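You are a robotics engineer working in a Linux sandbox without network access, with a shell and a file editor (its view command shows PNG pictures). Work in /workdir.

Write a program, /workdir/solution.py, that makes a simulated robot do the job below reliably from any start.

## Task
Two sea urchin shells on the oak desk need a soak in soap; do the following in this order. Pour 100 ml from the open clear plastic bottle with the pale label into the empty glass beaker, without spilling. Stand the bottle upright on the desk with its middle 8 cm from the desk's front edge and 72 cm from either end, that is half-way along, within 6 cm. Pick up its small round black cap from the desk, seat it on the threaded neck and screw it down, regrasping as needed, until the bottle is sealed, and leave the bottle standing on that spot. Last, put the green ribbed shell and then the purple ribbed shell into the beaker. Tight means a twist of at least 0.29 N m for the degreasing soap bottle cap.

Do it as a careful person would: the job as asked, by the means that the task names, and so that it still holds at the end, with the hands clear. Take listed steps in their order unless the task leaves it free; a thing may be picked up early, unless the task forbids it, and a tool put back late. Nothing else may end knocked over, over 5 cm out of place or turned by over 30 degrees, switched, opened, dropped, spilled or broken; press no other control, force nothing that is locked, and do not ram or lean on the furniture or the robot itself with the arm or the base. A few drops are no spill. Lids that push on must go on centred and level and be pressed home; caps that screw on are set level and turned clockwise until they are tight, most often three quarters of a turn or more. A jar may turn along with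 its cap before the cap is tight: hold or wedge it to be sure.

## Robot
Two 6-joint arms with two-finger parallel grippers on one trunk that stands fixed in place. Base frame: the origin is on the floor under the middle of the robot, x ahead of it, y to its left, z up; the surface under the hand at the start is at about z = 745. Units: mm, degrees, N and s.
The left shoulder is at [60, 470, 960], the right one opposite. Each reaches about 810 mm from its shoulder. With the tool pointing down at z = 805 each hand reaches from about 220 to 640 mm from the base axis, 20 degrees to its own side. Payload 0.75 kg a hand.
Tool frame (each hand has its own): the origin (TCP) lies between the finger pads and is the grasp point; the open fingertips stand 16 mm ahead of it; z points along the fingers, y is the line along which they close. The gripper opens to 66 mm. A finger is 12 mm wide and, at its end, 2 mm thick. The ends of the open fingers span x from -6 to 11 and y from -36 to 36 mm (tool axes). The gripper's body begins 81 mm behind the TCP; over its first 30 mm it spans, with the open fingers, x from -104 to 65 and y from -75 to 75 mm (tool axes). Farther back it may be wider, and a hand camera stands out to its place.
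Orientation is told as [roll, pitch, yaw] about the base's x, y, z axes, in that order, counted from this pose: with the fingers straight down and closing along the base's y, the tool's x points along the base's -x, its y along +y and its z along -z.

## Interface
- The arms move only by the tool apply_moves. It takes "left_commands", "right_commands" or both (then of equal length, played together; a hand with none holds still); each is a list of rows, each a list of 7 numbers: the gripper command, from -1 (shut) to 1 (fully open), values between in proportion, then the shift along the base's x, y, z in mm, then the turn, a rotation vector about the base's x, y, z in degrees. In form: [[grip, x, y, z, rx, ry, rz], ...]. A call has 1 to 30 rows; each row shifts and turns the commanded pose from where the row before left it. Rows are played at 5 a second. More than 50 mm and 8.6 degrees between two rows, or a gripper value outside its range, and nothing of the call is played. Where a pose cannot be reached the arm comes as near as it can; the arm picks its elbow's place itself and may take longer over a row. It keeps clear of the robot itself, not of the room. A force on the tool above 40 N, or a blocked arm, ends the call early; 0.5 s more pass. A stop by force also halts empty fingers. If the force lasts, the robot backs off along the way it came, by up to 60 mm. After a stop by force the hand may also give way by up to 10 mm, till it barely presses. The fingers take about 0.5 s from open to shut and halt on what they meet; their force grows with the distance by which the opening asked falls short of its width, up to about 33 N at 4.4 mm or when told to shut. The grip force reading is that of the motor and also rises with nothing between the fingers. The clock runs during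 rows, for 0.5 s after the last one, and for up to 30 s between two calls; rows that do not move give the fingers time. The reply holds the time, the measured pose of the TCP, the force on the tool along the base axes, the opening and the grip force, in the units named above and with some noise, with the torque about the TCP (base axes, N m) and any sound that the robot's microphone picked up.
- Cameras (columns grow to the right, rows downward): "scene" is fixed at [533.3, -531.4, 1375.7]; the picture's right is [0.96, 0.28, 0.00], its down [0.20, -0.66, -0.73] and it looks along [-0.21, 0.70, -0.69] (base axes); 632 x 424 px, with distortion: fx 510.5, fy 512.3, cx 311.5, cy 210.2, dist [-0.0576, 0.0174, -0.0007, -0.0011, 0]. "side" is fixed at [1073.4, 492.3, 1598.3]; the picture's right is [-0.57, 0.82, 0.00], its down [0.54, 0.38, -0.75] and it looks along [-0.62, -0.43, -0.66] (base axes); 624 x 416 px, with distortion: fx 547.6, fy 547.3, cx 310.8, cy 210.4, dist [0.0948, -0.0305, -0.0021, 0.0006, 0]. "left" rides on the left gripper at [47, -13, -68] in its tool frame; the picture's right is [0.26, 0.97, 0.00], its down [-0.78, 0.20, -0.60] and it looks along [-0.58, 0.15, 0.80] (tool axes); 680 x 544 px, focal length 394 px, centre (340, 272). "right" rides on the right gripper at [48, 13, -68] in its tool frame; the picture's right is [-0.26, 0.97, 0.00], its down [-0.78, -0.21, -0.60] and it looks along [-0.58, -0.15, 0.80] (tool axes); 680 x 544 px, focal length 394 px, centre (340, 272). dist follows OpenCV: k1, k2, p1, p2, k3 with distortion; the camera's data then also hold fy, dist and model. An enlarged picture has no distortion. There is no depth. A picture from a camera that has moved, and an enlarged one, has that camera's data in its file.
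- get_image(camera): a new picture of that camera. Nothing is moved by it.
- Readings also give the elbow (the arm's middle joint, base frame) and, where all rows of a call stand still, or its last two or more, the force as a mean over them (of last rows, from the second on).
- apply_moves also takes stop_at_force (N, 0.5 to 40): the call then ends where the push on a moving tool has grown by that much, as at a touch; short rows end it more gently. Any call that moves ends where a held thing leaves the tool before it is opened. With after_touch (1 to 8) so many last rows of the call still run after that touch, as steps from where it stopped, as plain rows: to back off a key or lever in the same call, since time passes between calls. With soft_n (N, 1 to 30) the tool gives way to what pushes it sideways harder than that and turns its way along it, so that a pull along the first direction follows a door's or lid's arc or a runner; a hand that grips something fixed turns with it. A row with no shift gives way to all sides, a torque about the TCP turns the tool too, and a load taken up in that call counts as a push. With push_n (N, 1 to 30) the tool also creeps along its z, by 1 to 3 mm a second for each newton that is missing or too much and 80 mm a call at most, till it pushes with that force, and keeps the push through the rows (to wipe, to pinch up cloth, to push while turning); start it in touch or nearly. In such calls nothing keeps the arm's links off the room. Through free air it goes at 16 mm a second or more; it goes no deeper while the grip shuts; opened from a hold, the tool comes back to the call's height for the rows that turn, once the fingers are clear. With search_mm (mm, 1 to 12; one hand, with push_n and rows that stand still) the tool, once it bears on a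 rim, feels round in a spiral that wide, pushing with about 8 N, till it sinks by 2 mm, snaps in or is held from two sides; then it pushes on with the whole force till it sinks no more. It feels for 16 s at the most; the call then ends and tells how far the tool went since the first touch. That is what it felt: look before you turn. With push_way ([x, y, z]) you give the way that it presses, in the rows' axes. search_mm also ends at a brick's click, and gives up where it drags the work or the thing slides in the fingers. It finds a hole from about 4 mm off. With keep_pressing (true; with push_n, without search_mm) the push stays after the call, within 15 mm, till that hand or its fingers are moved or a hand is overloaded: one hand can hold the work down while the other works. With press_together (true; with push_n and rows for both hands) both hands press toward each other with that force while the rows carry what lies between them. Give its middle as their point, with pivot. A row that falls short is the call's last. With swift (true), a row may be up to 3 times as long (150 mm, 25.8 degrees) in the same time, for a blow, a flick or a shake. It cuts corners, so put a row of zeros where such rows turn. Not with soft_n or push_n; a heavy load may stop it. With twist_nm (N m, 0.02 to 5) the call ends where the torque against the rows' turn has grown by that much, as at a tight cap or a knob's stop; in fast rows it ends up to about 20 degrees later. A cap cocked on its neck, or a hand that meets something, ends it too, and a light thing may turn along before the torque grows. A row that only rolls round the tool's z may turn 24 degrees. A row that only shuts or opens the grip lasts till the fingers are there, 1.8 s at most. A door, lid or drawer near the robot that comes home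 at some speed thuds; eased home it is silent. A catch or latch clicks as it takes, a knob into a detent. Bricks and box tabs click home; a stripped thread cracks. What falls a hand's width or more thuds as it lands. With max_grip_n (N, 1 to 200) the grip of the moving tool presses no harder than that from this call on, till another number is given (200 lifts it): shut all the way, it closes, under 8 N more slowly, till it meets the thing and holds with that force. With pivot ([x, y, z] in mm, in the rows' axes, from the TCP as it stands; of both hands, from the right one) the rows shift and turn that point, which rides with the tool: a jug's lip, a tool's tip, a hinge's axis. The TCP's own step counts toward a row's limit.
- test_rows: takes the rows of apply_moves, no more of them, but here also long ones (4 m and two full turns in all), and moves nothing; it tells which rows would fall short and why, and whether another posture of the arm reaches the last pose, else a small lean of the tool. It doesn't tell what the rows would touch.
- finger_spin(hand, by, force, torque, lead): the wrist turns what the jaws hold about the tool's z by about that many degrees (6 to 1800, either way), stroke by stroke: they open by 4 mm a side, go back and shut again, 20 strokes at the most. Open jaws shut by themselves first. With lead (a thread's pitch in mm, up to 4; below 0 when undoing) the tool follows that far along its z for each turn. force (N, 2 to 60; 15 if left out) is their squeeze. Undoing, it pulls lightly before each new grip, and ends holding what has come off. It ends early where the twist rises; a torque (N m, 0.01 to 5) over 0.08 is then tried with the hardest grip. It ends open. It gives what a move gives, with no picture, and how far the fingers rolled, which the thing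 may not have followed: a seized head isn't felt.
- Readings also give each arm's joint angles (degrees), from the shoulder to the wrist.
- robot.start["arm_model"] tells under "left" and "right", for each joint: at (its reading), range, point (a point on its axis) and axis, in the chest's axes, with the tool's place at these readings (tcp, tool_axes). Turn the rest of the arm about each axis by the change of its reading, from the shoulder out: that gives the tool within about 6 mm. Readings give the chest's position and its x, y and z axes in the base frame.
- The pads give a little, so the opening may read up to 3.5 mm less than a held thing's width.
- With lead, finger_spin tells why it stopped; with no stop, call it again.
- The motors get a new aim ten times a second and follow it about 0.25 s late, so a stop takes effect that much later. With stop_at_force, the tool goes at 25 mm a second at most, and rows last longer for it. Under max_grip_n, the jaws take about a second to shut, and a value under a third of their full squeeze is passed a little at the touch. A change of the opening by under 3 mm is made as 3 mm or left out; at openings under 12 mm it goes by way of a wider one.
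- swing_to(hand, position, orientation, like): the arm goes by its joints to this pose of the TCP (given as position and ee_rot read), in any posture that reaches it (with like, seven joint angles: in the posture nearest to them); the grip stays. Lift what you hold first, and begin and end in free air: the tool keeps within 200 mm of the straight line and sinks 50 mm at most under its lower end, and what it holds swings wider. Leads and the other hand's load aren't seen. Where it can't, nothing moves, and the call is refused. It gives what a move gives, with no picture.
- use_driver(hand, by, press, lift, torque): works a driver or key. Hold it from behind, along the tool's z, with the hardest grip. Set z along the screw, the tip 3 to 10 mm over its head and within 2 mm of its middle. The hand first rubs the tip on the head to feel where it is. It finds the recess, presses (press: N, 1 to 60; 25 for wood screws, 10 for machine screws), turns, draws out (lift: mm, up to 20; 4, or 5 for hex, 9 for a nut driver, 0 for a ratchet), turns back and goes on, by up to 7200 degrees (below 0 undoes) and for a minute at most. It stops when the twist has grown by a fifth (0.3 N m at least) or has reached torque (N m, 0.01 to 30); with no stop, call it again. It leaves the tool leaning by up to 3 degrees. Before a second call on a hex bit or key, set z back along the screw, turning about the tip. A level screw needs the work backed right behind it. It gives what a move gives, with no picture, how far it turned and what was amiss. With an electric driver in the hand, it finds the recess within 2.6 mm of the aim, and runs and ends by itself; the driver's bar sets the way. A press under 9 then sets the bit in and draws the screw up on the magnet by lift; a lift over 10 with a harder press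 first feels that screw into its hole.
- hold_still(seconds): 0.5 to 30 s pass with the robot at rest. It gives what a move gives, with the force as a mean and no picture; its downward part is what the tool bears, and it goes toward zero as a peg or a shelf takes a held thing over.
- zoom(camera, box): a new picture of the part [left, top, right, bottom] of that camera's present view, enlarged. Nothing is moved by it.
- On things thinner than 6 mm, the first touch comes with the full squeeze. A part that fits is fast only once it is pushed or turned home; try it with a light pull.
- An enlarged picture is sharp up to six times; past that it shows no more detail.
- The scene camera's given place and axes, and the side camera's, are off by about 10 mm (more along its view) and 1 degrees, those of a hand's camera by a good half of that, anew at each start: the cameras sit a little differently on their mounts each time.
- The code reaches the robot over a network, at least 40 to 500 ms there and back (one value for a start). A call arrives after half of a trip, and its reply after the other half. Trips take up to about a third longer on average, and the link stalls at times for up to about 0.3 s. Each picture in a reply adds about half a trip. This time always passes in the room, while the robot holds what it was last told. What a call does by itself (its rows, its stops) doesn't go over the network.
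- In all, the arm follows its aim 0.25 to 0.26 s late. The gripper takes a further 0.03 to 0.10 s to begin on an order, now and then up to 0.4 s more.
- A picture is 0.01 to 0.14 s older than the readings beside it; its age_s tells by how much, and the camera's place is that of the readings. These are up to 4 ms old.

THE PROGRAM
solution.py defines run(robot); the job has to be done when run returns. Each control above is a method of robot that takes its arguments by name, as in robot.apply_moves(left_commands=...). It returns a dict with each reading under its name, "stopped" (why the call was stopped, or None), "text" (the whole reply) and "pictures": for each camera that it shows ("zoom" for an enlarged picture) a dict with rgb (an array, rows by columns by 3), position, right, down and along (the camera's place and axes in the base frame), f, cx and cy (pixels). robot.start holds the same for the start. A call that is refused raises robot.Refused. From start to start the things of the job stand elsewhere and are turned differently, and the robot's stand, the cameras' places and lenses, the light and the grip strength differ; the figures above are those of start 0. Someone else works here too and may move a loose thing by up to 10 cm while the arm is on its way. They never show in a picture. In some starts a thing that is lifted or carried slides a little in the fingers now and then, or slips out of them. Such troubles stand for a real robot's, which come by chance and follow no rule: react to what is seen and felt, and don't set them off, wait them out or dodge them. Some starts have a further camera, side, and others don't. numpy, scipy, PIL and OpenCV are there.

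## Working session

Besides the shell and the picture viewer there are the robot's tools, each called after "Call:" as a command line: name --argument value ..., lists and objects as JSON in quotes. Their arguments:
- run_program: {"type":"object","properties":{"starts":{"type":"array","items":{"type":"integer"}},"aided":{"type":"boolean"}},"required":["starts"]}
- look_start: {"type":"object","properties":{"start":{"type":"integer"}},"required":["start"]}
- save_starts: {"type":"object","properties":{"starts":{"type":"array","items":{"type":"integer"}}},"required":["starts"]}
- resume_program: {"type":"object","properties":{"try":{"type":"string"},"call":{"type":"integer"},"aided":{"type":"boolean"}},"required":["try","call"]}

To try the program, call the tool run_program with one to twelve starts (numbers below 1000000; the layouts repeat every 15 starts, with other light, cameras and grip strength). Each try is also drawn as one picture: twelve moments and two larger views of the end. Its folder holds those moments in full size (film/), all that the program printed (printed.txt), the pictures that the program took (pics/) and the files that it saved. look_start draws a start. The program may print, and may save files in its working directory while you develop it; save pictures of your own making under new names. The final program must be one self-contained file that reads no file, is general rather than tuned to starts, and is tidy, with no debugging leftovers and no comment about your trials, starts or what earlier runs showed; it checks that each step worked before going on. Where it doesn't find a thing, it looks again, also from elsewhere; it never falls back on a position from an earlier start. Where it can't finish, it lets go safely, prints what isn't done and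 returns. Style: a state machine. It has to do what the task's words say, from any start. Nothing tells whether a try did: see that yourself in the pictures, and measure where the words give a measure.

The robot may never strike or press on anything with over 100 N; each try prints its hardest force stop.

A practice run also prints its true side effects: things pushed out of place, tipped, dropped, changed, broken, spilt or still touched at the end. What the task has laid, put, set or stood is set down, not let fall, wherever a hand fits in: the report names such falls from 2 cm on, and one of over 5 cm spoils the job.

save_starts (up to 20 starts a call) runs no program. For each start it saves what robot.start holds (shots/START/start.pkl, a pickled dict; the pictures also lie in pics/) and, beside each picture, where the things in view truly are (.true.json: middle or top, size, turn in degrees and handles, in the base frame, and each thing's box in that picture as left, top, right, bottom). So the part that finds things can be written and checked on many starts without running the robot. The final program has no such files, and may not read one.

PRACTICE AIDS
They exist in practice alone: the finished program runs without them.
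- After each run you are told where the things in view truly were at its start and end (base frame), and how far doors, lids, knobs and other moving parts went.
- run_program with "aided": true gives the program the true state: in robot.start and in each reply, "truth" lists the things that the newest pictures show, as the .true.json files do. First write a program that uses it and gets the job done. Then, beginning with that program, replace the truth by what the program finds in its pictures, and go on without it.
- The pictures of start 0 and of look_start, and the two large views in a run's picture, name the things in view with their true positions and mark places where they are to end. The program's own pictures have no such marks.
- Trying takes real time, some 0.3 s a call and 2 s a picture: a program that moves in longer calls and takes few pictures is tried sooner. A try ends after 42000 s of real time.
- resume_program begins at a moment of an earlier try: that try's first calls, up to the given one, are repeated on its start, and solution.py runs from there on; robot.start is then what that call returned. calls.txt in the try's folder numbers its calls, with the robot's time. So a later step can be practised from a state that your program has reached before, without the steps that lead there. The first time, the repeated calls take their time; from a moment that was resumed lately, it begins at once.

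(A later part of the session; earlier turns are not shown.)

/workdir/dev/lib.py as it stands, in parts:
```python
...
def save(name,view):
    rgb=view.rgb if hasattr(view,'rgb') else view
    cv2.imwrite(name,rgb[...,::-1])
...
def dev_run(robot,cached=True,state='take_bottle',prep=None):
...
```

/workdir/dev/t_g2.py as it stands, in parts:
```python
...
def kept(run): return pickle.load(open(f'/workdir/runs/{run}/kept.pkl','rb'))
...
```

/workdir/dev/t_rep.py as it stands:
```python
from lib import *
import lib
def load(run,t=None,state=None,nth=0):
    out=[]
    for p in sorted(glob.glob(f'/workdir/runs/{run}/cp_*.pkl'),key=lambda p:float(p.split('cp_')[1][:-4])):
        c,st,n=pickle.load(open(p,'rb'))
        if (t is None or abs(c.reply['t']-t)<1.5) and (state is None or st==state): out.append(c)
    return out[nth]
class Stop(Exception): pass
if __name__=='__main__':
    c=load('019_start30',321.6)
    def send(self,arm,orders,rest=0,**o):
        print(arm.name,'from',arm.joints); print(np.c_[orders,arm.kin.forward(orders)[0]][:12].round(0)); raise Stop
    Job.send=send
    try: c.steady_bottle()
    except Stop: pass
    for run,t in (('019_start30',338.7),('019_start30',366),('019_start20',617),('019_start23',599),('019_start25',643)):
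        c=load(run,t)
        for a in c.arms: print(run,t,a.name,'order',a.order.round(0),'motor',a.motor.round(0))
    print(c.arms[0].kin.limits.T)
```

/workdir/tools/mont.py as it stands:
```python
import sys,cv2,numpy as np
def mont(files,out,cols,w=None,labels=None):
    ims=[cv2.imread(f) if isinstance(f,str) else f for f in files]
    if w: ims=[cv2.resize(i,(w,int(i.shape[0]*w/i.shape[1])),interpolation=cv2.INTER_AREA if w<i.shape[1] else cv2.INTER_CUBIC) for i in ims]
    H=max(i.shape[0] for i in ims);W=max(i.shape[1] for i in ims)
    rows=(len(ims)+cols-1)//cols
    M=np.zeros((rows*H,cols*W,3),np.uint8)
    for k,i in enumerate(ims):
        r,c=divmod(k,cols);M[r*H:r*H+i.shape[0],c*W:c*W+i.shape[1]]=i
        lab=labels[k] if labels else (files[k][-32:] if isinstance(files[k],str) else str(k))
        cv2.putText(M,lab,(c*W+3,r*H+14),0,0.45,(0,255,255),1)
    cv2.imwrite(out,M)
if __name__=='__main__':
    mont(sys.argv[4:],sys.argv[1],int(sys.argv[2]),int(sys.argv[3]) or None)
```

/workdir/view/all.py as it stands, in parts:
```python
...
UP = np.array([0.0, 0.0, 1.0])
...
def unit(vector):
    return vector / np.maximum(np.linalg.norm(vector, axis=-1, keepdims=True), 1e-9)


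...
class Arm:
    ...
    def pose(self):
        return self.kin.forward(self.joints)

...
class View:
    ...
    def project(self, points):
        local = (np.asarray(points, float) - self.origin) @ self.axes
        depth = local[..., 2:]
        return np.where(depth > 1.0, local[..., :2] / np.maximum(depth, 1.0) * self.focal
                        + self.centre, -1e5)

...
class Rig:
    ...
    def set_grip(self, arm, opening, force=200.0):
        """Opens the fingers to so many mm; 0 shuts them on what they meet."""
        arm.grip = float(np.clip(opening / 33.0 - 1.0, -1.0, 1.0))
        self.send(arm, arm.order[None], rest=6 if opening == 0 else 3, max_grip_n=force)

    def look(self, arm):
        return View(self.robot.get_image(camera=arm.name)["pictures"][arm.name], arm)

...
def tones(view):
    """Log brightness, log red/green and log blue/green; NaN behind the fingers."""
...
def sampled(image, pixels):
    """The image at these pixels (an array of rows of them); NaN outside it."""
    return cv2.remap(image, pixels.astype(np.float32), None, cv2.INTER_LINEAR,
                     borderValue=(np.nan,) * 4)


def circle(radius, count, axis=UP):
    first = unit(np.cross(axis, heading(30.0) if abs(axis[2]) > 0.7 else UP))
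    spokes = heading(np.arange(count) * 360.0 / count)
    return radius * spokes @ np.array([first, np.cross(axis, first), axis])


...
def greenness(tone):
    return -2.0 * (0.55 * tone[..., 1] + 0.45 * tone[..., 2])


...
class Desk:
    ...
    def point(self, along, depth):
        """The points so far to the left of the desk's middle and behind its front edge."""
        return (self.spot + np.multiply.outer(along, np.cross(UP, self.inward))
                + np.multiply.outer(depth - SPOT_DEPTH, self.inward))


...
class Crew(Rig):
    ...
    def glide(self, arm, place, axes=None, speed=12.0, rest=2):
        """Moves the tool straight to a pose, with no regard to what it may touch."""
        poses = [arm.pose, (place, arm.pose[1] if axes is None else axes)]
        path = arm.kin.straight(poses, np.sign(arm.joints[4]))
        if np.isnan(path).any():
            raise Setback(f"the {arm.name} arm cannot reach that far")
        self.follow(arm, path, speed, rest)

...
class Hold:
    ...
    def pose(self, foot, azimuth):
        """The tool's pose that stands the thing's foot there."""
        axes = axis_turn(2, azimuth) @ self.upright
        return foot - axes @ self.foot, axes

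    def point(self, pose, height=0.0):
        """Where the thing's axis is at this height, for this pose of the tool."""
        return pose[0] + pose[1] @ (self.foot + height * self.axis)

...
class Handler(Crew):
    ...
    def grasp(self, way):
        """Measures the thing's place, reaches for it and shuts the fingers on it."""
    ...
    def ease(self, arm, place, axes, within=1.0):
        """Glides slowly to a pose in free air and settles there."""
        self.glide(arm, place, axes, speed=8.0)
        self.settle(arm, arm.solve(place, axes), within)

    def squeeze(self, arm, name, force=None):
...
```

View /workdir/view/m.png

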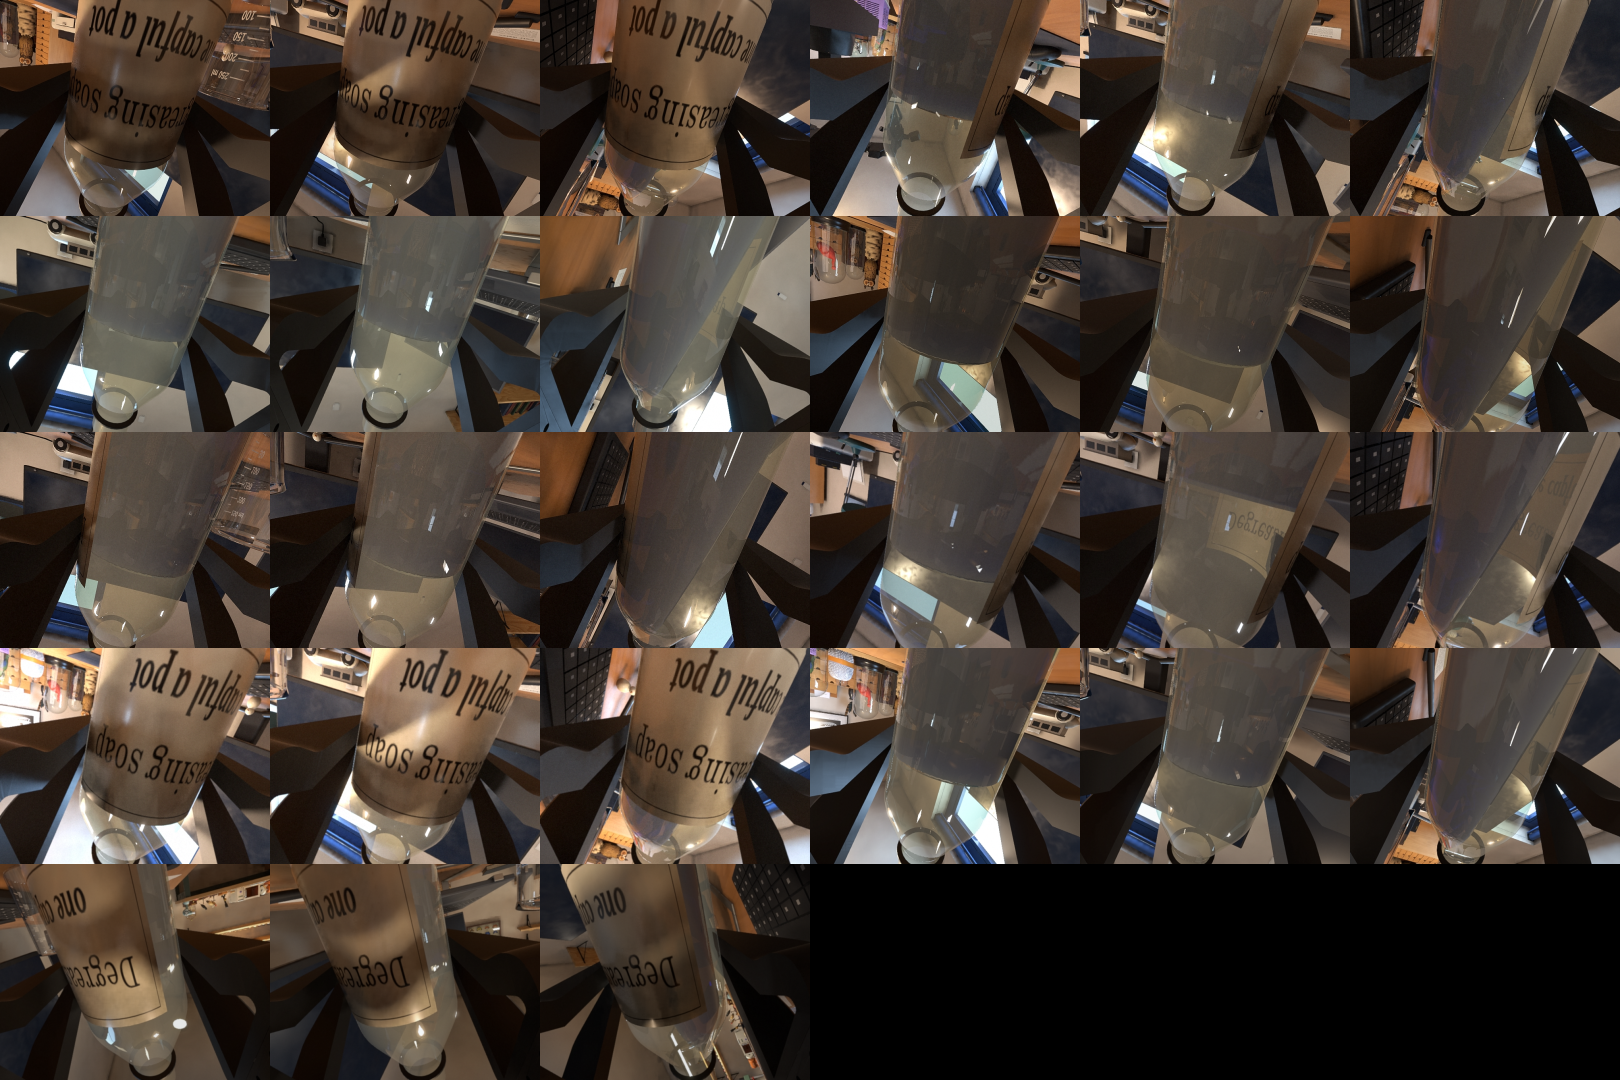

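```bash
cd /workdir && grep -l "slipped\|slid" runs/*/printed.txt | while read f; do echo $f $(grep -c "slipped\|slid" $f) $(grep -m1 "slipped\|slid" $f); done; cat dev/t_g2.py | head -20; sed -n 1,60p src/p30_calib.py | grep -n "class View" -A32; grep -n "class View" -A36 src/p20_arm.py
```

```text
runs/018_start1/printed.txt 1 Setback in screw_cap: the cap has slipped out of the fingers
runs/023_start48/printed.txt 1 Setback in seat_cap: the cap does not slide over the neck
runs/024_start57/printed.txt 2 Setback in aim_bottle: the bottle has slid in the fingers
runs/024_start68/printed.txt 5 Setback in aim_bottle: the bottle has slid in the fingers
from t_rep import *
def kept(run): return pickle.load(open(f'/workdir/runs/{run}/kept.pkl','rb'))
def gviews(k): return [k[n] for n in k if n[0]=='g' and n[1:].isdigit()]
def crop(v,bk,z0=-12,z1=70):
    p=v.project(np.vstack([circle(42.,24)+bk+z*UP for z in (z0,z1)])); a=np.maximum(p.min(0).astype(int),0); b=p.max(0).astype(int)
    return v.rgb[a[1]:b[1],a[0]:b[0]]
def rect(v,bk,scale=3.):
    """the picture laid on an upright plane through the beaker's axis"""
    s=unit((bk-v.origin)*[1,1,0]); u=np.cross(s,UP)
    z,x=np.meshgrid(np.arange(75,-25,-1/scale),np.arange(-45,45,1/scale),indexing='ij')
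    return cv2.remap(v.rgb,v.project(bk+x[...,None]*u+z[...,None]*UP).astype(np.float32),None,cv2.INTER_LINEAR)
if __name__=='__main__':
    rows=[]
    for s in (29,22,24,26):
        k=kept(f'019_start{s}'); g=gviews(k); bk=k['bk']
        print(s,'elev %.0f dist %.0f'%(np.degrees(np.arcsin(unit(k['gref'].origin-bk-30*UP)[2])),np.linalg.norm(k['gref'].origin-bk)))
        rows.append(np.hstack([rect(v,bk) for v in (k['gref'],g[3],g[len(g)*2//3],g[-1],k['gend'])]))
    save('/workdir/view/m.png',np.vstack(rows))
143:class View:
144-    """One picture with its pinhole camera."""
145-
146-    def __init__(self, picture, arm=None):
147-        self.rgb = np.ascontiguousarray(picture["rgb"])
148-        self.focal = np.array([picture["f"], picture.get("fy", picture["f"])], float)
149-        self.centre = np.array([picture["cx"], picture["cy"]]) - 0.5
150-        if np.any(picture.get("dist", 0.0)):
151-            matrix = np.vstack([np.column_stack([np.diag(self.focal), self.centre]), UP])
152-            self.rgb = cv2.undistort(self.rgb, matrix, np.array(picture["dist"], float))
153-        axes = np.column_stack([picture["right"], picture["down"], picture["along"]])
154-        self.read_origin = np.array(picture["position"], float)
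155-        self.read_axes = Rotation.from_matrix(axes).as_matrix()
156-        self.arm = arm
157-        if arm:
158-            self.motor, self.width = arm.motor, arm.width
159-        self.place()
160-
161-    def place(self):
162-        """Sets the camera's pose from the arm's present calibration."""
163-        self.origin, self.axes, self.tones = self.read_origin, self.read_axes, None
164-        if self.arm:
165-            self.origin, self.axes = self.arm.true_camera(self.motor, self.origin, self.axes)
166-
167-    def project(self, points):
168-        local = (np.asarray(points, float) - self.origin) @ self.axes
169-        depth = local[..., 2:]
170-        return np.where(depth > 1.0, local[..., :2] / np.maximum(depth, 1.0) * self.focal
171-                        + self.centre, -1e5)
172-
173-    def local_rays(self, pixels):
174-        flat = (np.asarray(pixels, float) - self.centre) / self.focal
175-        return unit(np.concatenate([flat, np.ones_like(flat[..., :1])], axis=-1))
176-
```

```bash
cd /workdir/dev && cat > t_sl.py <<'E'
from t_g2 import *
import json
def wall_print(view, pose, hold):
    axis = pose[1] @ hold.axis
    foot = hold.point(pose)
    spokes = circle(29.5, 120, axis)
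    local = circle(29.5, 120, hold.axis)
    local = local[local @ unit(np.cross(hold.axis,np.cross(view.arm.camera,hold.axis))) > 20.0]
    pts = hold.foot + np.arange(25.0, 108.0, 0.5)[:, None, None] * hold.axis + local
    logs = np.log(cv2.GaussianBlur(view.rgb.astype(np.float32), (0, 0), 2.5) + 8.0)
    wall = sampled(logs, view.project(pose[0] + pts @ pose[1].T))
    e = np.nan_to_num(np.tanh((wall[4:] - wall[:-4]) / 0.08))
    return e, wall
def slide(a,b):
    a=ndimage.gaussian_filter(a,(1,2,0)); b=ndimage.gaussian_filter(b,(1,2,0))
    a=a-ndimage.gaussian_filter(a,(8,0,0)); b=b-ndimage.gaussian_filter(b,(8,0,0))
    sh=np.arange(-20,80)
    c=np.array([np.sum(np.roll(a,-s,axis=0)*b) for s in sh])/np.sqrt((a*a).sum()*(b*b).sum())
    near=np.abs(sh)<=14
    return sh[c.argmax()]/2, c[near].max(), c[~near].max()
if __name__=='__main__':
    ims=[]
    for r in sorted(glob.glob('/workdir/runs/02[234]_*')):
        r=os.path.basename(r)
        try: k=kept(r); k['owncarried']
        except Exception: continue
        P=[wall_print(k['own'+t],k['hold'+t][1],k['hold'+t][0]) for t in('lifted','carried')]
        print(r,'dip %.0f'%np.degrees(np.arcsin(-k['holdlifted'][0].axis[2])),'%.1f %.2f %.2f'%slide(P[0][0],P[1][0]))
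        ims.append(np.hstack([np.nan_to_num(np.exp(p[1])-8)[4:][::-1]*1.5 for p in P]+[p[0][::-1]*127+128 for p in P]))
    ims=[cv2.resize(i,(260,324)) for i in ims]
    while len(ims)%6: ims.append(0*ims[0])
    save('/workdir/view/m.png',np.vstack([np.hstack(ims[i:i+6]) for i in range(0,len(ims),6)]).clip(0,255).astype(np.uint8))
    k=kept('024_start68'); v=k['ownlifted']; h,pose=k['holdlifted']; P={}
    for n in (90,96,160,166,232,236,295,299):
        v.rgb=cv2.imread(f'/workdir/runs/024_start68/pics/{n:03d}_left.png')[...,::-1]; P[n]=wall_print(v,pose,h)[0]
    for a,b in((232,90),(232,160),(295,160),(295,166),(232,236),(295,299),(232,295)): print(a,b,slide(P[a],P[b]))
E
python t_sl.py
```

```text
023_start45 dip 16 0.5 0.45 0.15
023_start46 dip 16 0.0 0.19 0.12
023_start47 dip 16 0.0 0.48 0.12
023_start48 dip 16 -1.0 0.52 0.13
023_start49 dip 16 0.0 0.43 0.18
023_start50 dip 16 0.0 0.37 0.17
023_start51 dip 16 -0.5 0.61 0.13
023_start52 dip 16 0.5 0.31 0.12
023_start53 dip 16 0.5 0.48 0.25
023_start54 dip 16 0.0 0.56 0.17
023_start55 dip 16 31.0 0.12 0.13
023_start56 dip 23 0.5 0.59 0.19
024_start57 dip 23 5.0 0.21 0.19
024_start58 dip 16 0.0 0.52 0.13
024_start59 dip 16 -0.5 0.27 0.15
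024_start60 dip 16 0.0 0.49 0.08
024_start61 dip 16 0.5 0.26 0.16
024_start62 dip 16 -0.5 0.42 0.20
024_start63 dip 16 0.5 0.26 0.21
024_start64 dip 16 0.0 0.49 0.15
024_start65 dip 16 -0.5 0.27 0.16
024_start66 dip 16 0.0 0.63 0.12
024_start67 dip 16 2.0 0.15 0.07
024_start68 dip 23 0.0 0.61 0.17
232 90 (np.float64(0.0), np.float32(0.20356178), np.float32(0.14111736))
232 160 (np.float64(-7.5), np.float32(0.18422377), np.float32(0.2123648))
295 160 (np.float64(12.0), np.float32(0.13132942), np.float32(0.1382663))
295 166 (np.float64(-0.5), np.float32(0.16931564), np.float32(0.16720842))
232 236 (np.float64(18.5), np.float32(0.18349417), np.float32(0.21790726))
295 299 (np.float64(0.0), np.float32(0.6171459), np.float32(0.17044775))
232 295 (np.float64(3.5), np.float32(0.2357286), np.float32(0.21199633))
```

View /workdir/view/m.png

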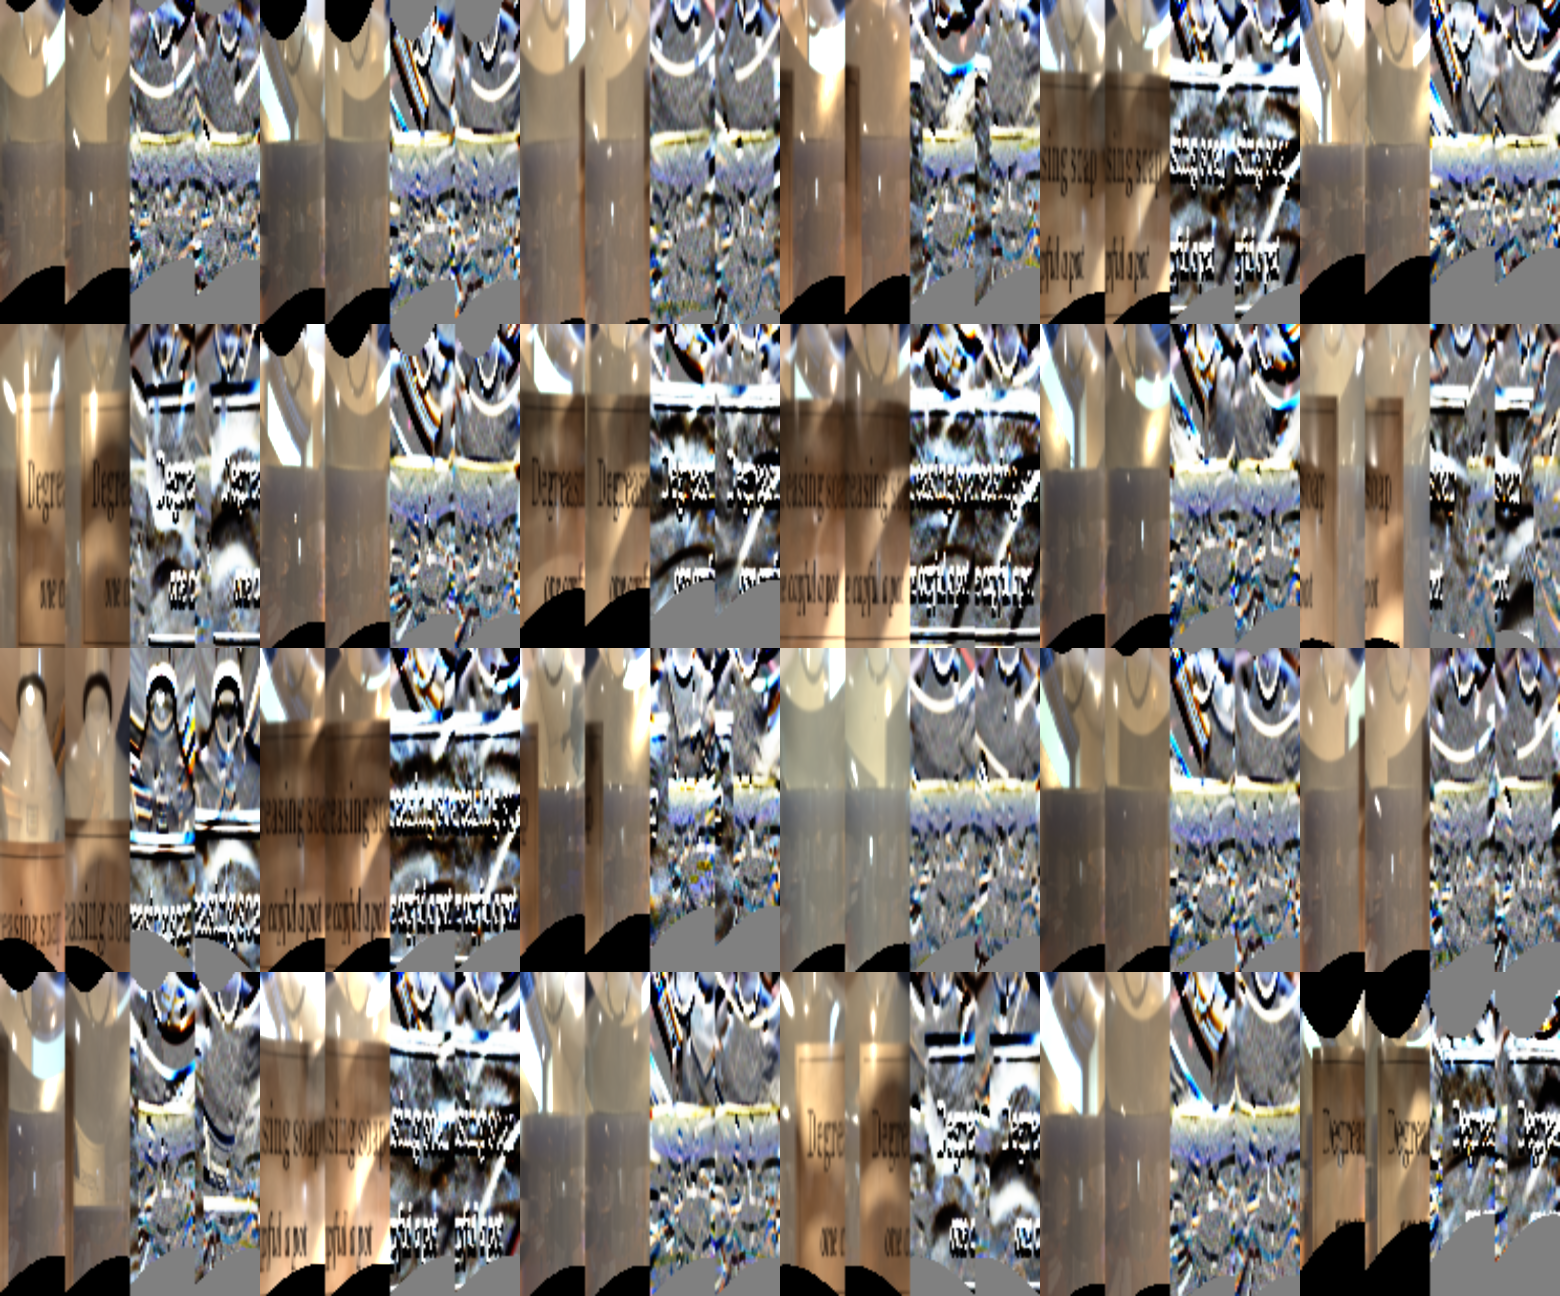

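```bash
cd /workdir/dev && cat > t_sl.py <<'E'
from t_g2 import *
def wall_print(view, pose, hold):
    local = circle(29.5, 120, hold.axis)
    local = local[np.argsort(-local @ view.arm.camera)[:27]]
    pts = hold.foot + np.arange(38.0, 96.0, 0.5)[:, None, None] * hold.axis + local
    view.tones=None
    wall = greenness(sampled(tones(view), view.project(pose[0] + pts @ pose[1].T)))
    wall = ndimage.gaussian_filter1d(wall,1.0,axis=0)
    e = np.nan_to_num(np.tanh((wall[5:] - wall[:-5]) / 0.15)).mean(axis=1)
    return e
def slide(a,b):
    a=ndimage.gaussian_filter(a,2).clip(0)**2; b=ndimage.gaussian_filter(b,2).clip(0)**2
    c=np.correlate(a,b,'full')/np.sqrt((a*a).sum()*(b*b).sum()); sh=np.arange(len(c))-len(a)+1
    near=np.abs(sh)<=14
    return sh[c.argmax()]/2, c[near].max(), c[~near].max()
def plot(P):
    im=np.full((130,260,3),255,np.uint8)
    for p,c in zip(P,((255,0,0),(0,0,255),(0,150,0))):
        cv2.polylines(im,[np.column_stack([np.arange(len(p))*2.3,100-p*95]).astype(np.int32)],False,c)
    return im
if __name__=='__main__':
    ims=[]
    for r in sorted(glob.glob('/workdir/runs/02[1234]_*')):
        r=os.path.basename(r)
        try: k=kept(r); k['owncarried']
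        except Exception: continue
        P=[wall_print(k['own'+t],k['hold'+t][1],k['hold'+t][0]) for t in('lifted','carried','poured') if 'own'+t in k]
        print(r,'dip %.0f'%np.degrees(np.arcsin(-k['holdlifted'][0].axis[2])),'%.1f %.2f %.2f'%slide(P[0],P[1]), [ '%.1f %.2f'%(39.25+p.argmax()/2,p.max()) for p in P])
        ims.append(plot(P))
    k=kept('024_start68'); v=k['ownlifted']; h,pose=k['holdlifted']; P={}
    for n in (90,96,160,166,232,236,295,299):
        v.rgb=cv2.imread(f'/workdir/runs/024_start68/pics/{n:03d}_left.png')[...,::-1].copy(); P[n]=wall_print(v,pose,h)
    for a,b in((232,90),(232,160),(295,160),(295,166),(232,236),(295,299),(232,295)): print(a,b,'%.1f %.2f %.2f'%slide(P[a],P[b])); ims.append(plot([P[a],P[b]]))
    while len(ims)%6: ims.append(0*ims[0])
    save('/workdir/view/m.png',np.vstack([np.hstack(ims[i:i+6]) for i in range(0,len(ims),6)]).clip(0,255).astype(np.uint8))
E
python t_sl.py
```

```text
021_start33 dip 16 0.5 0.87 0.45 ['73.2 0.34', '72.8 0.29', '43.2 0.32']
021_start36 dip 16 -8.5 0.52 0.62 ['62.8 0.10', '79.8 0.17']
021_start39 dip 16 1.0 0.78 0.44 ['89.8 0.18', '88.2 0.25', '88.8 0.24']
021_start42 dip 16 20.0 0.53 0.83 ['70.2 0.12', '69.8 0.26']
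021_start44 dip 16 -0.5 0.98 0.14 ['72.2 0.39', '72.2 0.28', '42.8 0.26']
023_start45 dip 16 0.0 0.84 0.51 ['71.8 0.24', '71.8 0.29', '44.2 0.30']
023_start46 dip 16 0.5 0.98 0.08 ['71.8 0.48', '71.8 0.36', '40.2 0.36']
023_start47 dip 16 -0.5 0.97 0.21 ['71.8 0.28', '72.2 0.31', '39.8 0.34']
023_start48 dip 16 0.0 0.83 0.54 ['72.8 0.29', '72.8 0.27', '41.8 0.19']
023_start49 dip 16 1.0 0.97 0.21 ['89.8 0.28', '88.8 0.29', '89.2 0.24']
023_start50 dip 16 0.0 0.96 0.26 ['71.8 0.35', '71.2 0.24', '44.8 0.17']
023_start51 dip 16 -7.5 0.74 0.76 ['70.8 0.12', '71.2 0.18', '77.8 0.14']
023_start52 dip 16 1.5 0.98 0.12 ['71.8 0.55', '70.8 0.34', '39.8 0.29']
023_start53 dip 16 1.0 0.98 0.08 ['90.8 0.62', '89.8 0.21', '90.2 0.19']
023_start54 dip 16 0.0 0.91 0.29 ['88.8 0.29', '88.8 0.27', '90.8 0.24']
023_start55 dip 16 0.0 0.86 0.49 ['71.2 0.41', '71.2 0.36', '39.8 0.45']
023_start56 dip 23 0.5 0.90 0.56 ['89.2 0.23', '89.8 0.18', '89.2 0.08']
024_start57 dip 23 4.5 0.88 0.22 ['59.2 0.41', '54.8 0.16']
024_start58 dip 16 -0.5 0.90 0.52 ['88.2 0.23', '89.2 0.28', '89.2 0.29']
024_start59 dip 16 -1.0 0.97 0.13 ['72.2 0.36', '72.8 0.27', '51.2 0.43']
024_start60 dip 16 -0.5 0.99 0.06 ['71.8 0.25', '72.2 0.30', '40.8 0.31']
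024_start61 dip 16 0.5 0.97 0.10 ['72.2 0.47', '71.2 0.35', '39.2 0.25']
024_start62 dip 16 -0.5 0.92 0.37 ['71.2 0.24', '72.2 0.29', '39.8 0.26']
024_start63 dip 16 23.0 0.02 0.91 ['72.2 0.36', '49.2 0.47', '49.2 0.42']
024_start64 dip 16 0.0 0.96 0.18 ['90.2 0.22', '90.2 0.31', '90.2 0.30']
024_start65 dip 16 0.0 0.99 0.06 ['71.8 0.41', '71.8 0.32', '39.8 0.44']
024_start66 dip 16 -11.0 0.37 0.74 ['58.2 0.11', '70.2 0.17', '78.8 0.14']
024_start67 dip 16 0.5 0.99 0.04 ['71.8 0.53', '71.2 0.30', '39.2 0.27']
024_start68 dip 23 0.0 0.94 0.04 ['88.2 0.29', '88.2 0.36', '87.8 0.34']
232 90 11.5 0.30 0.86
232 160 12.0 0.15 0.85
295 160 25.5 0.01 0.91
295 166 42.0 0.29 0.79
232 236 -19.5 0.10 0.66
295 299 0.0 0.94 0.04
232 295 -13.5 0.06 0.95
```

View /workdir/view/m.png

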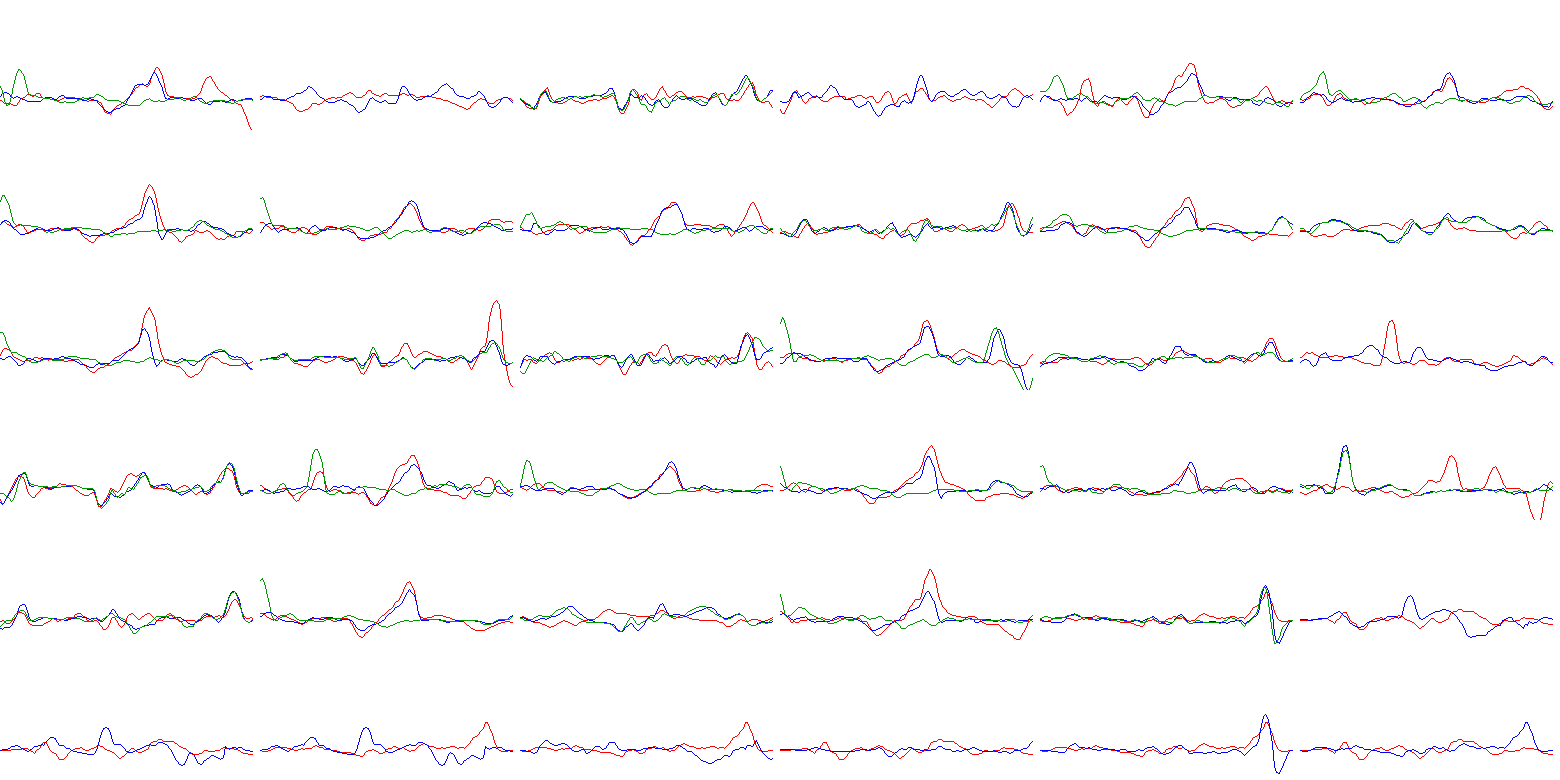

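```bash
cd /workdir/dev && cat > t_sl.py <<'E'
from t_g2 import *
G=int(os.environ.get('G',3)); PW=float(os.environ.get('PW',2)); SC=eval(os.environ.get('SC','(0.2,0.08,0.08)')); SM=float(os.environ.get('SM',1.5))
def wall_print(view, pose, hold, off=0):
    local = circle(29.5, 120, hold.axis)
    local = np.roll(local, 15-np.argmax(local @ view.arm.camera),axis=0)[:30]
    pts = hold.foot + (off+np.arange(30.0, 98.0, 0.5))[:, None, None] * hold.axis + local
    view.tones=None
    wall = sampled(tones(view), view.project(pose[0] + pts @ pose[1].T))
    e = np.nan_to_num(np.tanh((wall[3:] - wall[:-3]) / SC))
    e = ndimage.gaussian_filter(e,(SM,G,0))
    e = e - ndimage.gaussian_filter1d(e,10,axis=0)
    e = e*np.abs(e)**(PW-1)
    return e/np.linalg.norm(e)
def slide(a,b):
    sh=np.arange(-14,80)
    c=np.array([np.sum(np.roll(a,-s,axis=0)*b) for s in sh])
    near=np.abs(sh)<=14
    return sh[c.argmax()]/2, c[near].max(), c[~near].max()
if __name__=='__main__':
    U=[]
    for r in sorted(glob.glob('/workdir/runs/02[1234]_*')):
        r=os.path.basename(r)
        try: k=kept(r); k['owncarried']
        except Exception: continue
        P=[wall_print(k['own'+t],k['hold'+t][1],k['hold'+t][0]) for t in('lifted','carried','poured') if 'own'+t in k]
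        print(r[9:],'%.0f %.2f %.2f'%slide(P[0],P[1]),end=' | ')
        if len(P)>2: U.append('%.0f %.2f %.2f'%slide(P[1],P[2]))
    print('\npoured',' | '.join(U))
    k=kept('024_start68'); v=k['ownlifted']; h,pose=k['holdlifted']; P={}
    for n in (90,96,160,166,232,236,295,299):
        v.rgb=cv2.imread(f'/workdir/runs/024_start68/pics/{n:03d}_left.png')[...,::-1].copy(); P[n]=wall_print(v,pose,h)
    for a,b in((232,90),(232,160),(295,160),(295,166),(232,236),(295,299),(232,295)): print(a,b,'%.1f %.2f %.2f'%slide(P[a],P[b]),end=' | ')
E
python t_sl.py; echo; echo; G=6 PW=1 python t_sl.py
```

```text
33 0 0.38 0.15 | 36 0 0.45 0.18 | 39 0 0.48 0.12 | 42 0 0.51 0.13 | 44 -1 0.46 0.07 | 45 0 0.44 0.43 | 46 -0 0.41 0.05 | 47 -0 0.56 0.38 | 48 -1 0.48 0.12 | 49 0 0.53 0.06 | 50 -0 0.42 0.09 | 51 -0 0.52 0.11 | 52 0 0.33 0.04 | 53 0 0.59 0.21 | 54 0 0.52 0.17 | 55 -1 0.24 0.10 | 56 0 0.74 0.23 | 57 -6 0.42 0.10 | 58 0 0.48 0.08 | 59 -1 0.34 0.10 | 60 -0 0.58 0.32 | 61 0 0.44 0.03 | 62 -1 0.35 0.29 | 63 24 0.09 0.30 | 64 0 0.57 0.09 | 65 -0 0.56 0.04 | 66 0 0.74 0.16 | 67 0 0.45 0.18 | 68 0 0.39 0.10 | 
poured 0 0.23 0.22 | 0 0.89 0.19 | 0 0.38 0.14 | 28 0.15 0.58 | 32 0.36 0.40 | 33 0.21 0.53 | -3 0.39 0.14 | 0 0.89 0.13 | 0 0.63 0.12 | 0 0.97 0.21 | 0 0.48 0.31 | 0 0.90 0.11 | -2 0.63 0.15 | 1 0.61 0.19 | -0 0.87 0.20 | 0 0.87 0.17 | 21 0.13 0.25 | 36 0.04 0.40 | 0 0.36 0.26 | 1 0.30 0.23 | 0 0.96 0.06 | 0 0.91 0.07 | 32 0.02 0.53 | 0 0.92 0.22 | 33 0.28 0.36 | 0 0.92 0.07
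232 90 7.5 0.17 0.17 | 232 160 14.5 0.10 0.13 | 295 160 26.5 0.17 0.18 | 295 166 30.0 0.09 0.30 | 232 236 19.0 0.16 0.22 | 295 299 0.0 0.40 0.10 | 232 295 3.0 0.26 0.10 | 

33 0 0.55 0.20 | 36 0 0.48 0.11 | 39 0 0.61 0.22 | 42 0 0.56 0.17 | 44 -0 0.47 0.21 | 45 0 0.42 0.26 | 46 -0 0.43 0.16 | 47 -0 0.55 0.32 | 48 -1 0.58 0.23 | 49 0 0.61 0.10 | 50 -0 0.46 0.24 | 51 -0 0.40 0.14 | 52 0 0.43 0.12 | 53 0 0.66 0.30 | 54 0 0.65 0.20 | 55 -1 0.27 0.22 | 56 0 0.79 0.32 | 57 -6 0.34 0.15 | 58 0 0.71 0.13 | 59 -1 0.38 0.25 | 60 0 0.63 0.26 | 61 0 0.52 0.09 | 62 -0 0.39 0.16 | 63 24 0.20 0.30 | 64 0 0.64 0.13 | 65 -0 0.58 0.13 | 66 0 0.63 0.16 | 67 -0 0.48 0.28 | 68 0 0.58 0.13 | 
poured 0 0.29 0.24 | 0 0.92 0.22 | 0 0.34 0.23 | 28 0.22 0.35 | 1 0.46 0.27 | 33 0.33 0.52 | -3 0.28 0.17 | 0 0.90 0.14 | 0 0.38 0.18 | 0 0.94 0.26 | 0 0.48 0.32 | 0 0.92 0.16 | -2 0.66 0.24 | 0 0.55 0.20 | -0 0.81 0.27 | 0 0.91 0.19 | 20 0.20 0.23 | 36 0.11 0.36 | -0 0.37 0.21 | 0 0.35 0.18 | 0 0.95 0.16 | 0 0.90 0.16 | 32 0.11 0.38 | 0 0.87 0.21 | 10 0.27 0.28 | 0 0.91 0.15
232 90 -1.0 0.23 0.18 | 232 160 -7.0 0.17 0.14 | 295 160 26.5 0.14 0.17 | 295 166 25.5 0.11 0.18 | 232 236 29.5 0.17 0.23 | 295 299 0.0 0.58 0.15 | 232 295 3.0 0.29 0.21 | 
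```

```bash
cd /workdir && grep -h "## take_bottle" runs/024_start{59,60,62,66}/out.txt; cat > solution.py <<'E'
import sys; sys.path.insert(0,'/workdir/dev')
import lib
from lib import *
def prep(c):
    def pick_up(way):
        c.grasp(way); arm=way.arm; D={}
        def shot(t): v=c.look(arm); v.tones=None; D[t]=(v,arm.pose,way.hold)
        shot('ref'); place,axes=arm.pose
        c.glide(arm,place+32*UP,axes,rest=3); shot('lift')
        c.glide(arm,place+2*UP,axes,speed=4.,rest=3); c.glide(arm,place-3*UP,axes,speed=4.,rest=3)
        for s in (12,28):
            c.set_grip(arm,66.); c.ease(arm,place+s*UP,axes); c.squeeze(arm,'bottle'); shot('slid%d'%s)
        c.set_grip(arm,66.)
        pickle.dump(D,open('slide.pkl','wb')); raise RuntimeError('end')
    c.pick_up=pick_up
    type(c).checkpoint=lambda s,x:None
def run(robot): lib.dev_run(robot,cached=False,prep=prep)
E
```

```text
## take_bottle call 49 t 139
## take_bottle call 49 t 137
## take_bottle call 49 t 119
## take_bottle call 49 t 119
```

Call:
resume_program --try "024_start59" --call 49

```text
start 59: the program ran to its end; ended at 228 s after 43 calls; force stops 0; side effects: none; picture: runs/026_start59/film.png
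truly, at the start (base frame, mm): degreasing soap bottle middle [323.0, 75.0, 824.0], turned 89.0 degrees; lab beaker middle [462.0, 258.0, 792.0], turned 29.0 degrees; desk top top [590.0, 210.0, 745.0], turned -90.0 degrees; sea urchin shell middle [420.0, 58.0, 757.0], turned 84.0 degrees; sea urchin shell middle [497.0, 110.0, 757.0], turned -126.0 degrees; degreasing soap bottle cap middle [330.0, 320.0, 753.0], turned -90.0 degrees; folded invoice middle [385.0, 505.0, 745.0], its own corners [[271.0, 534.0, 745.0], [441.0, 401.0, 745.0], [499.0, 476.0, 745.0], [330.0, 609.0, 745.0]], 100% lying open; leaflet middle [460.0, 585.0, 745.0], its own corners [[356.0, 617.0, 745.0], [509.0, 488.0, 745.0], [564.0, 553.0, 745.0], [411.0, 682.0, 745.0]], 100% lying open
truly, at the end (base frame, mm): degreasing soap bottle middle [323.0, 73.0, 824.0], turned 90.0 degrees; lab beaker middle [462.0, 258.0, 792.0], turned 29.0 degrees; desk top top [590.0, 210.0, 745.0], turned -90.0 degrees; sea urchin shell middle [420.0, 58.0, 757.0], turned 84.0 degrees; sea urchin shell middle [497.0, 110.0, 757.0], turned -126.0 degrees; degreasing soap bottle cap middle [330.0, 320.0, 753.0], turned -90.0 degrees; keyboard middle [625.0, 155.0, 753.0], turned -89.0 degrees; mouse mat middle [580.0, -250.0, 746.0], turned -94.0 degrees; computer mouse middle [630.0, -230.0, 767.0], turned -20.0 degrees
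truly, parts that move: earbud case lid turns from 0 (shut) to 110 (open) degrees: -0 at the start, -0 to -0 on the way, -0 at the end; wide monitor power button slides from 0 (shut) to 3 (open) mm: -0 at the start, -0 to -0 on the way, -0 at the end; laptop lid turns from 0 (shut) to 125 (open) degrees: 97 at the start, 97 to 97 on the way, 97 at the end
EXC
```

Call:
resume_program --try "024_start60" --call 49

```text
start 60: the program ran to its end; ended at 207 s after 33 calls; force stops 0; side effects: none; picture: runs/027_start60/film.png
truly, at the start (base frame, mm): degreasing soap bottle middle [459.0, -39.0, 824.0], turned 43.0 degrees; lab beaker middle [625.0, 99.0, 792.0], turned -152.0 degrees; desk top top [672.0, -92.0, 745.0], turned -135.0 degrees; sea urchin shell middle [450.0, -164.0, 757.0], turned 66.0 degrees; sea urchin shell middle [523.0, -81.0, 757.0], turned 39.0 degrees; mouse mat middle [339.0, -410.0, 746.0], turned -139.0 degrees; computer mouse middle [389.0, -431.0, 767.0], turned -65.0 degrees; keyboard middle [658.0, -156.0, 753.0], turned -134.0 degrees
truly, at the end (base frame, mm): degreasing soap bottle middle [458.0, -39.0, 824.0], turned 43.0 degrees; lab beaker middle [625.0, 99.0, 792.0], turned -152.0 degrees; desk top top [672.0, -92.0, 745.0], turned -135.0 degrees; sea urchin shell middle [450.0, -164.0, 757.0], turned 66.0 degrees; sea urchin shell middle [523.0, -81.0, 757.0], turned 39.0 degrees; keyboard middle [658.0, -156.0, 753.0], turned -134.0 degrees; desk lamp shade middle [439.0, -678.0, 1059.0], turned to -0.0 degrees (shut -10.0, open 45.0); degreasing soap bottle cap middle [566.0, 170.0, 753.0], turned -135.0 degrees; desk lamp upper arm middle [384.0, -762.0, 1115.0], turned to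 -0.0 degrees (shut -30.0, open 40.0); wide monitor power button middle [508.0, -579.0, 861.0], slid to -0.0 (shut 0.0, open 3.0); desk lamp lower arm middle [385.0, -760.0, 930.0], turned to -0.0 degrees (shut -30.0, open 20.0); computer mouse middle [389.0, -431.0, 767.0], turned -65.0 degrees; mouse mat middle [339.0, -410.0, 746.0], turned -139.0 degrees; china chick middle [760.0, -272.0, 766.0], turned -135.0 degrees; desk lamp switch middle [367.0, -699.0, 783.0], turned to -0.0 degrees (shut 0.0, open 50.0); folded invoice middle [735.0, 262.0, 745.0], its own corners [[675.0, 363.0, 745.0], [701.0, 149.0, 745.0], [796.0, 161.0, 745.0], [769.0, 374.0, 745.0]], 100% lying open
truly, parts that move: desk lamp shade turns from -10 (shut) to 45 (open) degrees: -0 at the start, -0 to -0 on the way, -0 at the end; desk lamp upper arm turns from -30 (shut) to 40 (open) degrees: -0 at the start, -0 to -0 on the way, -0 at the end; desk lamp lower arm turns from -30 (shut) to 20 (open) degrees: -0 at the start, -0 to -0 on the way, -0 at the end; desk lamp switch turns from 0 (shut) to 50 (open) degrees: -0 at the start, -0 to -0 on the way, -0 at the end; earbud case lid turns from 0 (shut) to 110 (open) degrees: -0 at the start, -0 to -0 on the way, -0 at the end; wide monitor power button slides from 0 (shut) to 3 (open) mm: -0 at the start, -0 to -0 on the way, -0 at the end
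EXC
```

Call:
resume_program --try "024_start62" --call 49

```text
start 62: the program ran to its end; ended at 176 s after 35 calls; force stops 0; side effects: none; picture: runs/028_start62/film.png
truly, at the start (base frame, mm): degreasing soap bottle middle [430.0, -4.0, 824.0], turned -11.0 degrees; lab beaker middle [547.0, 20.0, 792.0], turned 39.0 degrees; desk top top [672.0, -92.0, 745.0], turned -135.0 degrees; sea urchin shell middle [349.0, -168.0, 757.0], turned -42.0 degrees; sea urchin shell middle [503.0, -81.0, 757.0], turned 104.0 degrees; degreasing soap bottle cap middle [566.0, 170.0, 753.0], turned -135.0 degrees; mouse mat middle [339.0, -410.0, 746.0], turned -139.0 degrees; computer mouse middle [389.0, -431.0, 767.0], turned -65.0 degrees; keyboard middle [658.0, -156.0, 753.0], turned -134.0 degrees
truly, at the end (base frame, mm): degreasing soap bottle middle [431.0, -4.0, 824.0], turned -12.0 degrees; lab beaker middle [547.0, 20.0, 792.0], turned 39.0 degrees; desk top top [672.0, -92.0, 745.0], turned -135.0 degrees; sea urchin shell middle [349.0, -168.0, 757.0], turned -42.0 degrees; sea urchin shell middle [503.0, -81.0, 757.0], turned 104.0 degrees; degreasing soap bottle cap middle [566.0, 170.0, 753.0], turned -135.0 degrees; desk lamp shade middle [439.0, -678.0, 1059.0], turned to -0.0 degrees (shut -10.0, open 45.0); keyboard middle [658.0, -156.0, 753.0], turned -134.0 degrees; wide monitor power button middle [508.0, -579.0, 861.0], slid to -0.0 (shut 0.0, open 3.0); desk lamp lower arm middle [385.0, -760.0, 930.0], turned to -0.0 degrees (shut -30.0, open 20.0); computer mouse middle [389.0, -431.0, 767.0], turned -65.0 degrees; mouse mat middle [339.0, -410.0, 746.0], turned -139.0 degrees; desk lamp switch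 middle [367.0, -699.0, 783.0], turned to -0.0 degrees (shut 0.0, open 50.0); folded invoice middle [735.0, 262.0, 745.0], its own corners [[675.0, 363.0, 745.0], [701.0, 149.0, 745.0], [796.0, 161.0, 745.0], [769.0, 374.0, 745.0]], 100% lying open; china chick middle [760.0, -272.0, 766.0], turned -135.0 degrees; desk lamp middle [407.0, -739.0, 770.0], turned -135.0 degrees
truly, parts that move: wide monitor power button slides from 0 (shut) to 3 (open) mm: -0 at the start, -0 to -0 on the way, -0 at the end; desk lamp lower arm turns from -30 (shut) to 20 (open) degrees: -0 at the start, -0 to -0 on the way, -0 at the end; desk lamp switch turns from 0 (shut) to 50 (open) degrees: -0 at the start, -0 to -0 on the way, -0 at the end; earbud case lid turns from 0 (shut) to 110 (open) degrees: -0 at the start, -0 to -0 on the way, -0 at the end; desk lamp shade turns from -10 (shut) to 45 (open) degrees: -0 at the start, -0 to -0 on the way, -0 at the end
EXC
```

Call:
resume_program --try "024_start66" --call 49

```text
start 66: the program ran to its end; ended at 179 s after 37 calls; force stops 0; side effects: none; picture: runs/029_start66/film.png
truly, at the start (base frame, mm): degreasing soap bottle middle [439.0, -120.0, 824.0], turned 2.0 degrees; lab beaker middle [601.0, -107.0, 792.0], turned 41.0 degrees; desk top top [672.0, -163.0, 745.0], turned -135.0 degrees; sea urchin shell middle [438.0, -282.0, 757.0], turned 111.0 degrees; sea urchin shell middle [522.0, -185.0, 757.0], turned -111.0 degrees; degreasing soap bottle cap middle [566.0, 99.0, 753.0], turned -135.0 degrees
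truly, at the end (base frame, mm): degreasing soap bottle middle [439.0, -119.0, 824.0], turned 3.0 degrees; lab beaker middle [601.0, -107.0, 792.0], turned 41.0 degrees; desk top top [672.0, -163.0, 745.0], turned -135.0 degrees; sea urchin shell middle [438.0, -282.0, 757.0], turned 111.0 degrees; sea urchin shell middle [522.0, -185.0, 757.0], turned -111.0 degrees; keyboard middle [658.0, -226.0, 753.0], turned -134.0 degrees; degreasing soap bottle cap middle [566.0, 99.0, 753.0], turned -135.0 degrees; mouse mat middle [339.0, -481.0, 746.0], turned -139.0 degrees; china chick middle [760.0, -343.0, 766.0], turned -135.0 degrees; computer mouse middle [389.0, -502.0, 767.0], turned -65.0 degrees; folded invoice middle [735.0, 191.0, 745.0], its own corners [[675.0, 292.0, 745.0], [701.0, 78.0, 745.0], [796.0, 90.0, 745.0], [769.0, 303.0, 745.0]], 100% lying open
truly, parts that move: desk lamp shade turns from -10 (shut) to 45 (open) degrees: -0 at the start, -0 to -0 on the way, -0 at the end; desk lamp upper arm turns from -30 (shut) to 40 (open) degrees: -0 at the start, -0 to -0 on the way, -0 at the end; desk lamp lower arm turns from -30 (shut) to 20 (open) degrees: -0 at the start, -0 to -0 on the way, -0 at the end; desk lamp switch turns from 0 (shut) to 50 (open) degrees: -0 at the start, -0 to -0 on the way, -0 at the end; earbud case lid turns from 0 (shut) to 110 (open) degrees: -0 at the start, -0 to -0 on the way, -0 at the end
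EXC
```

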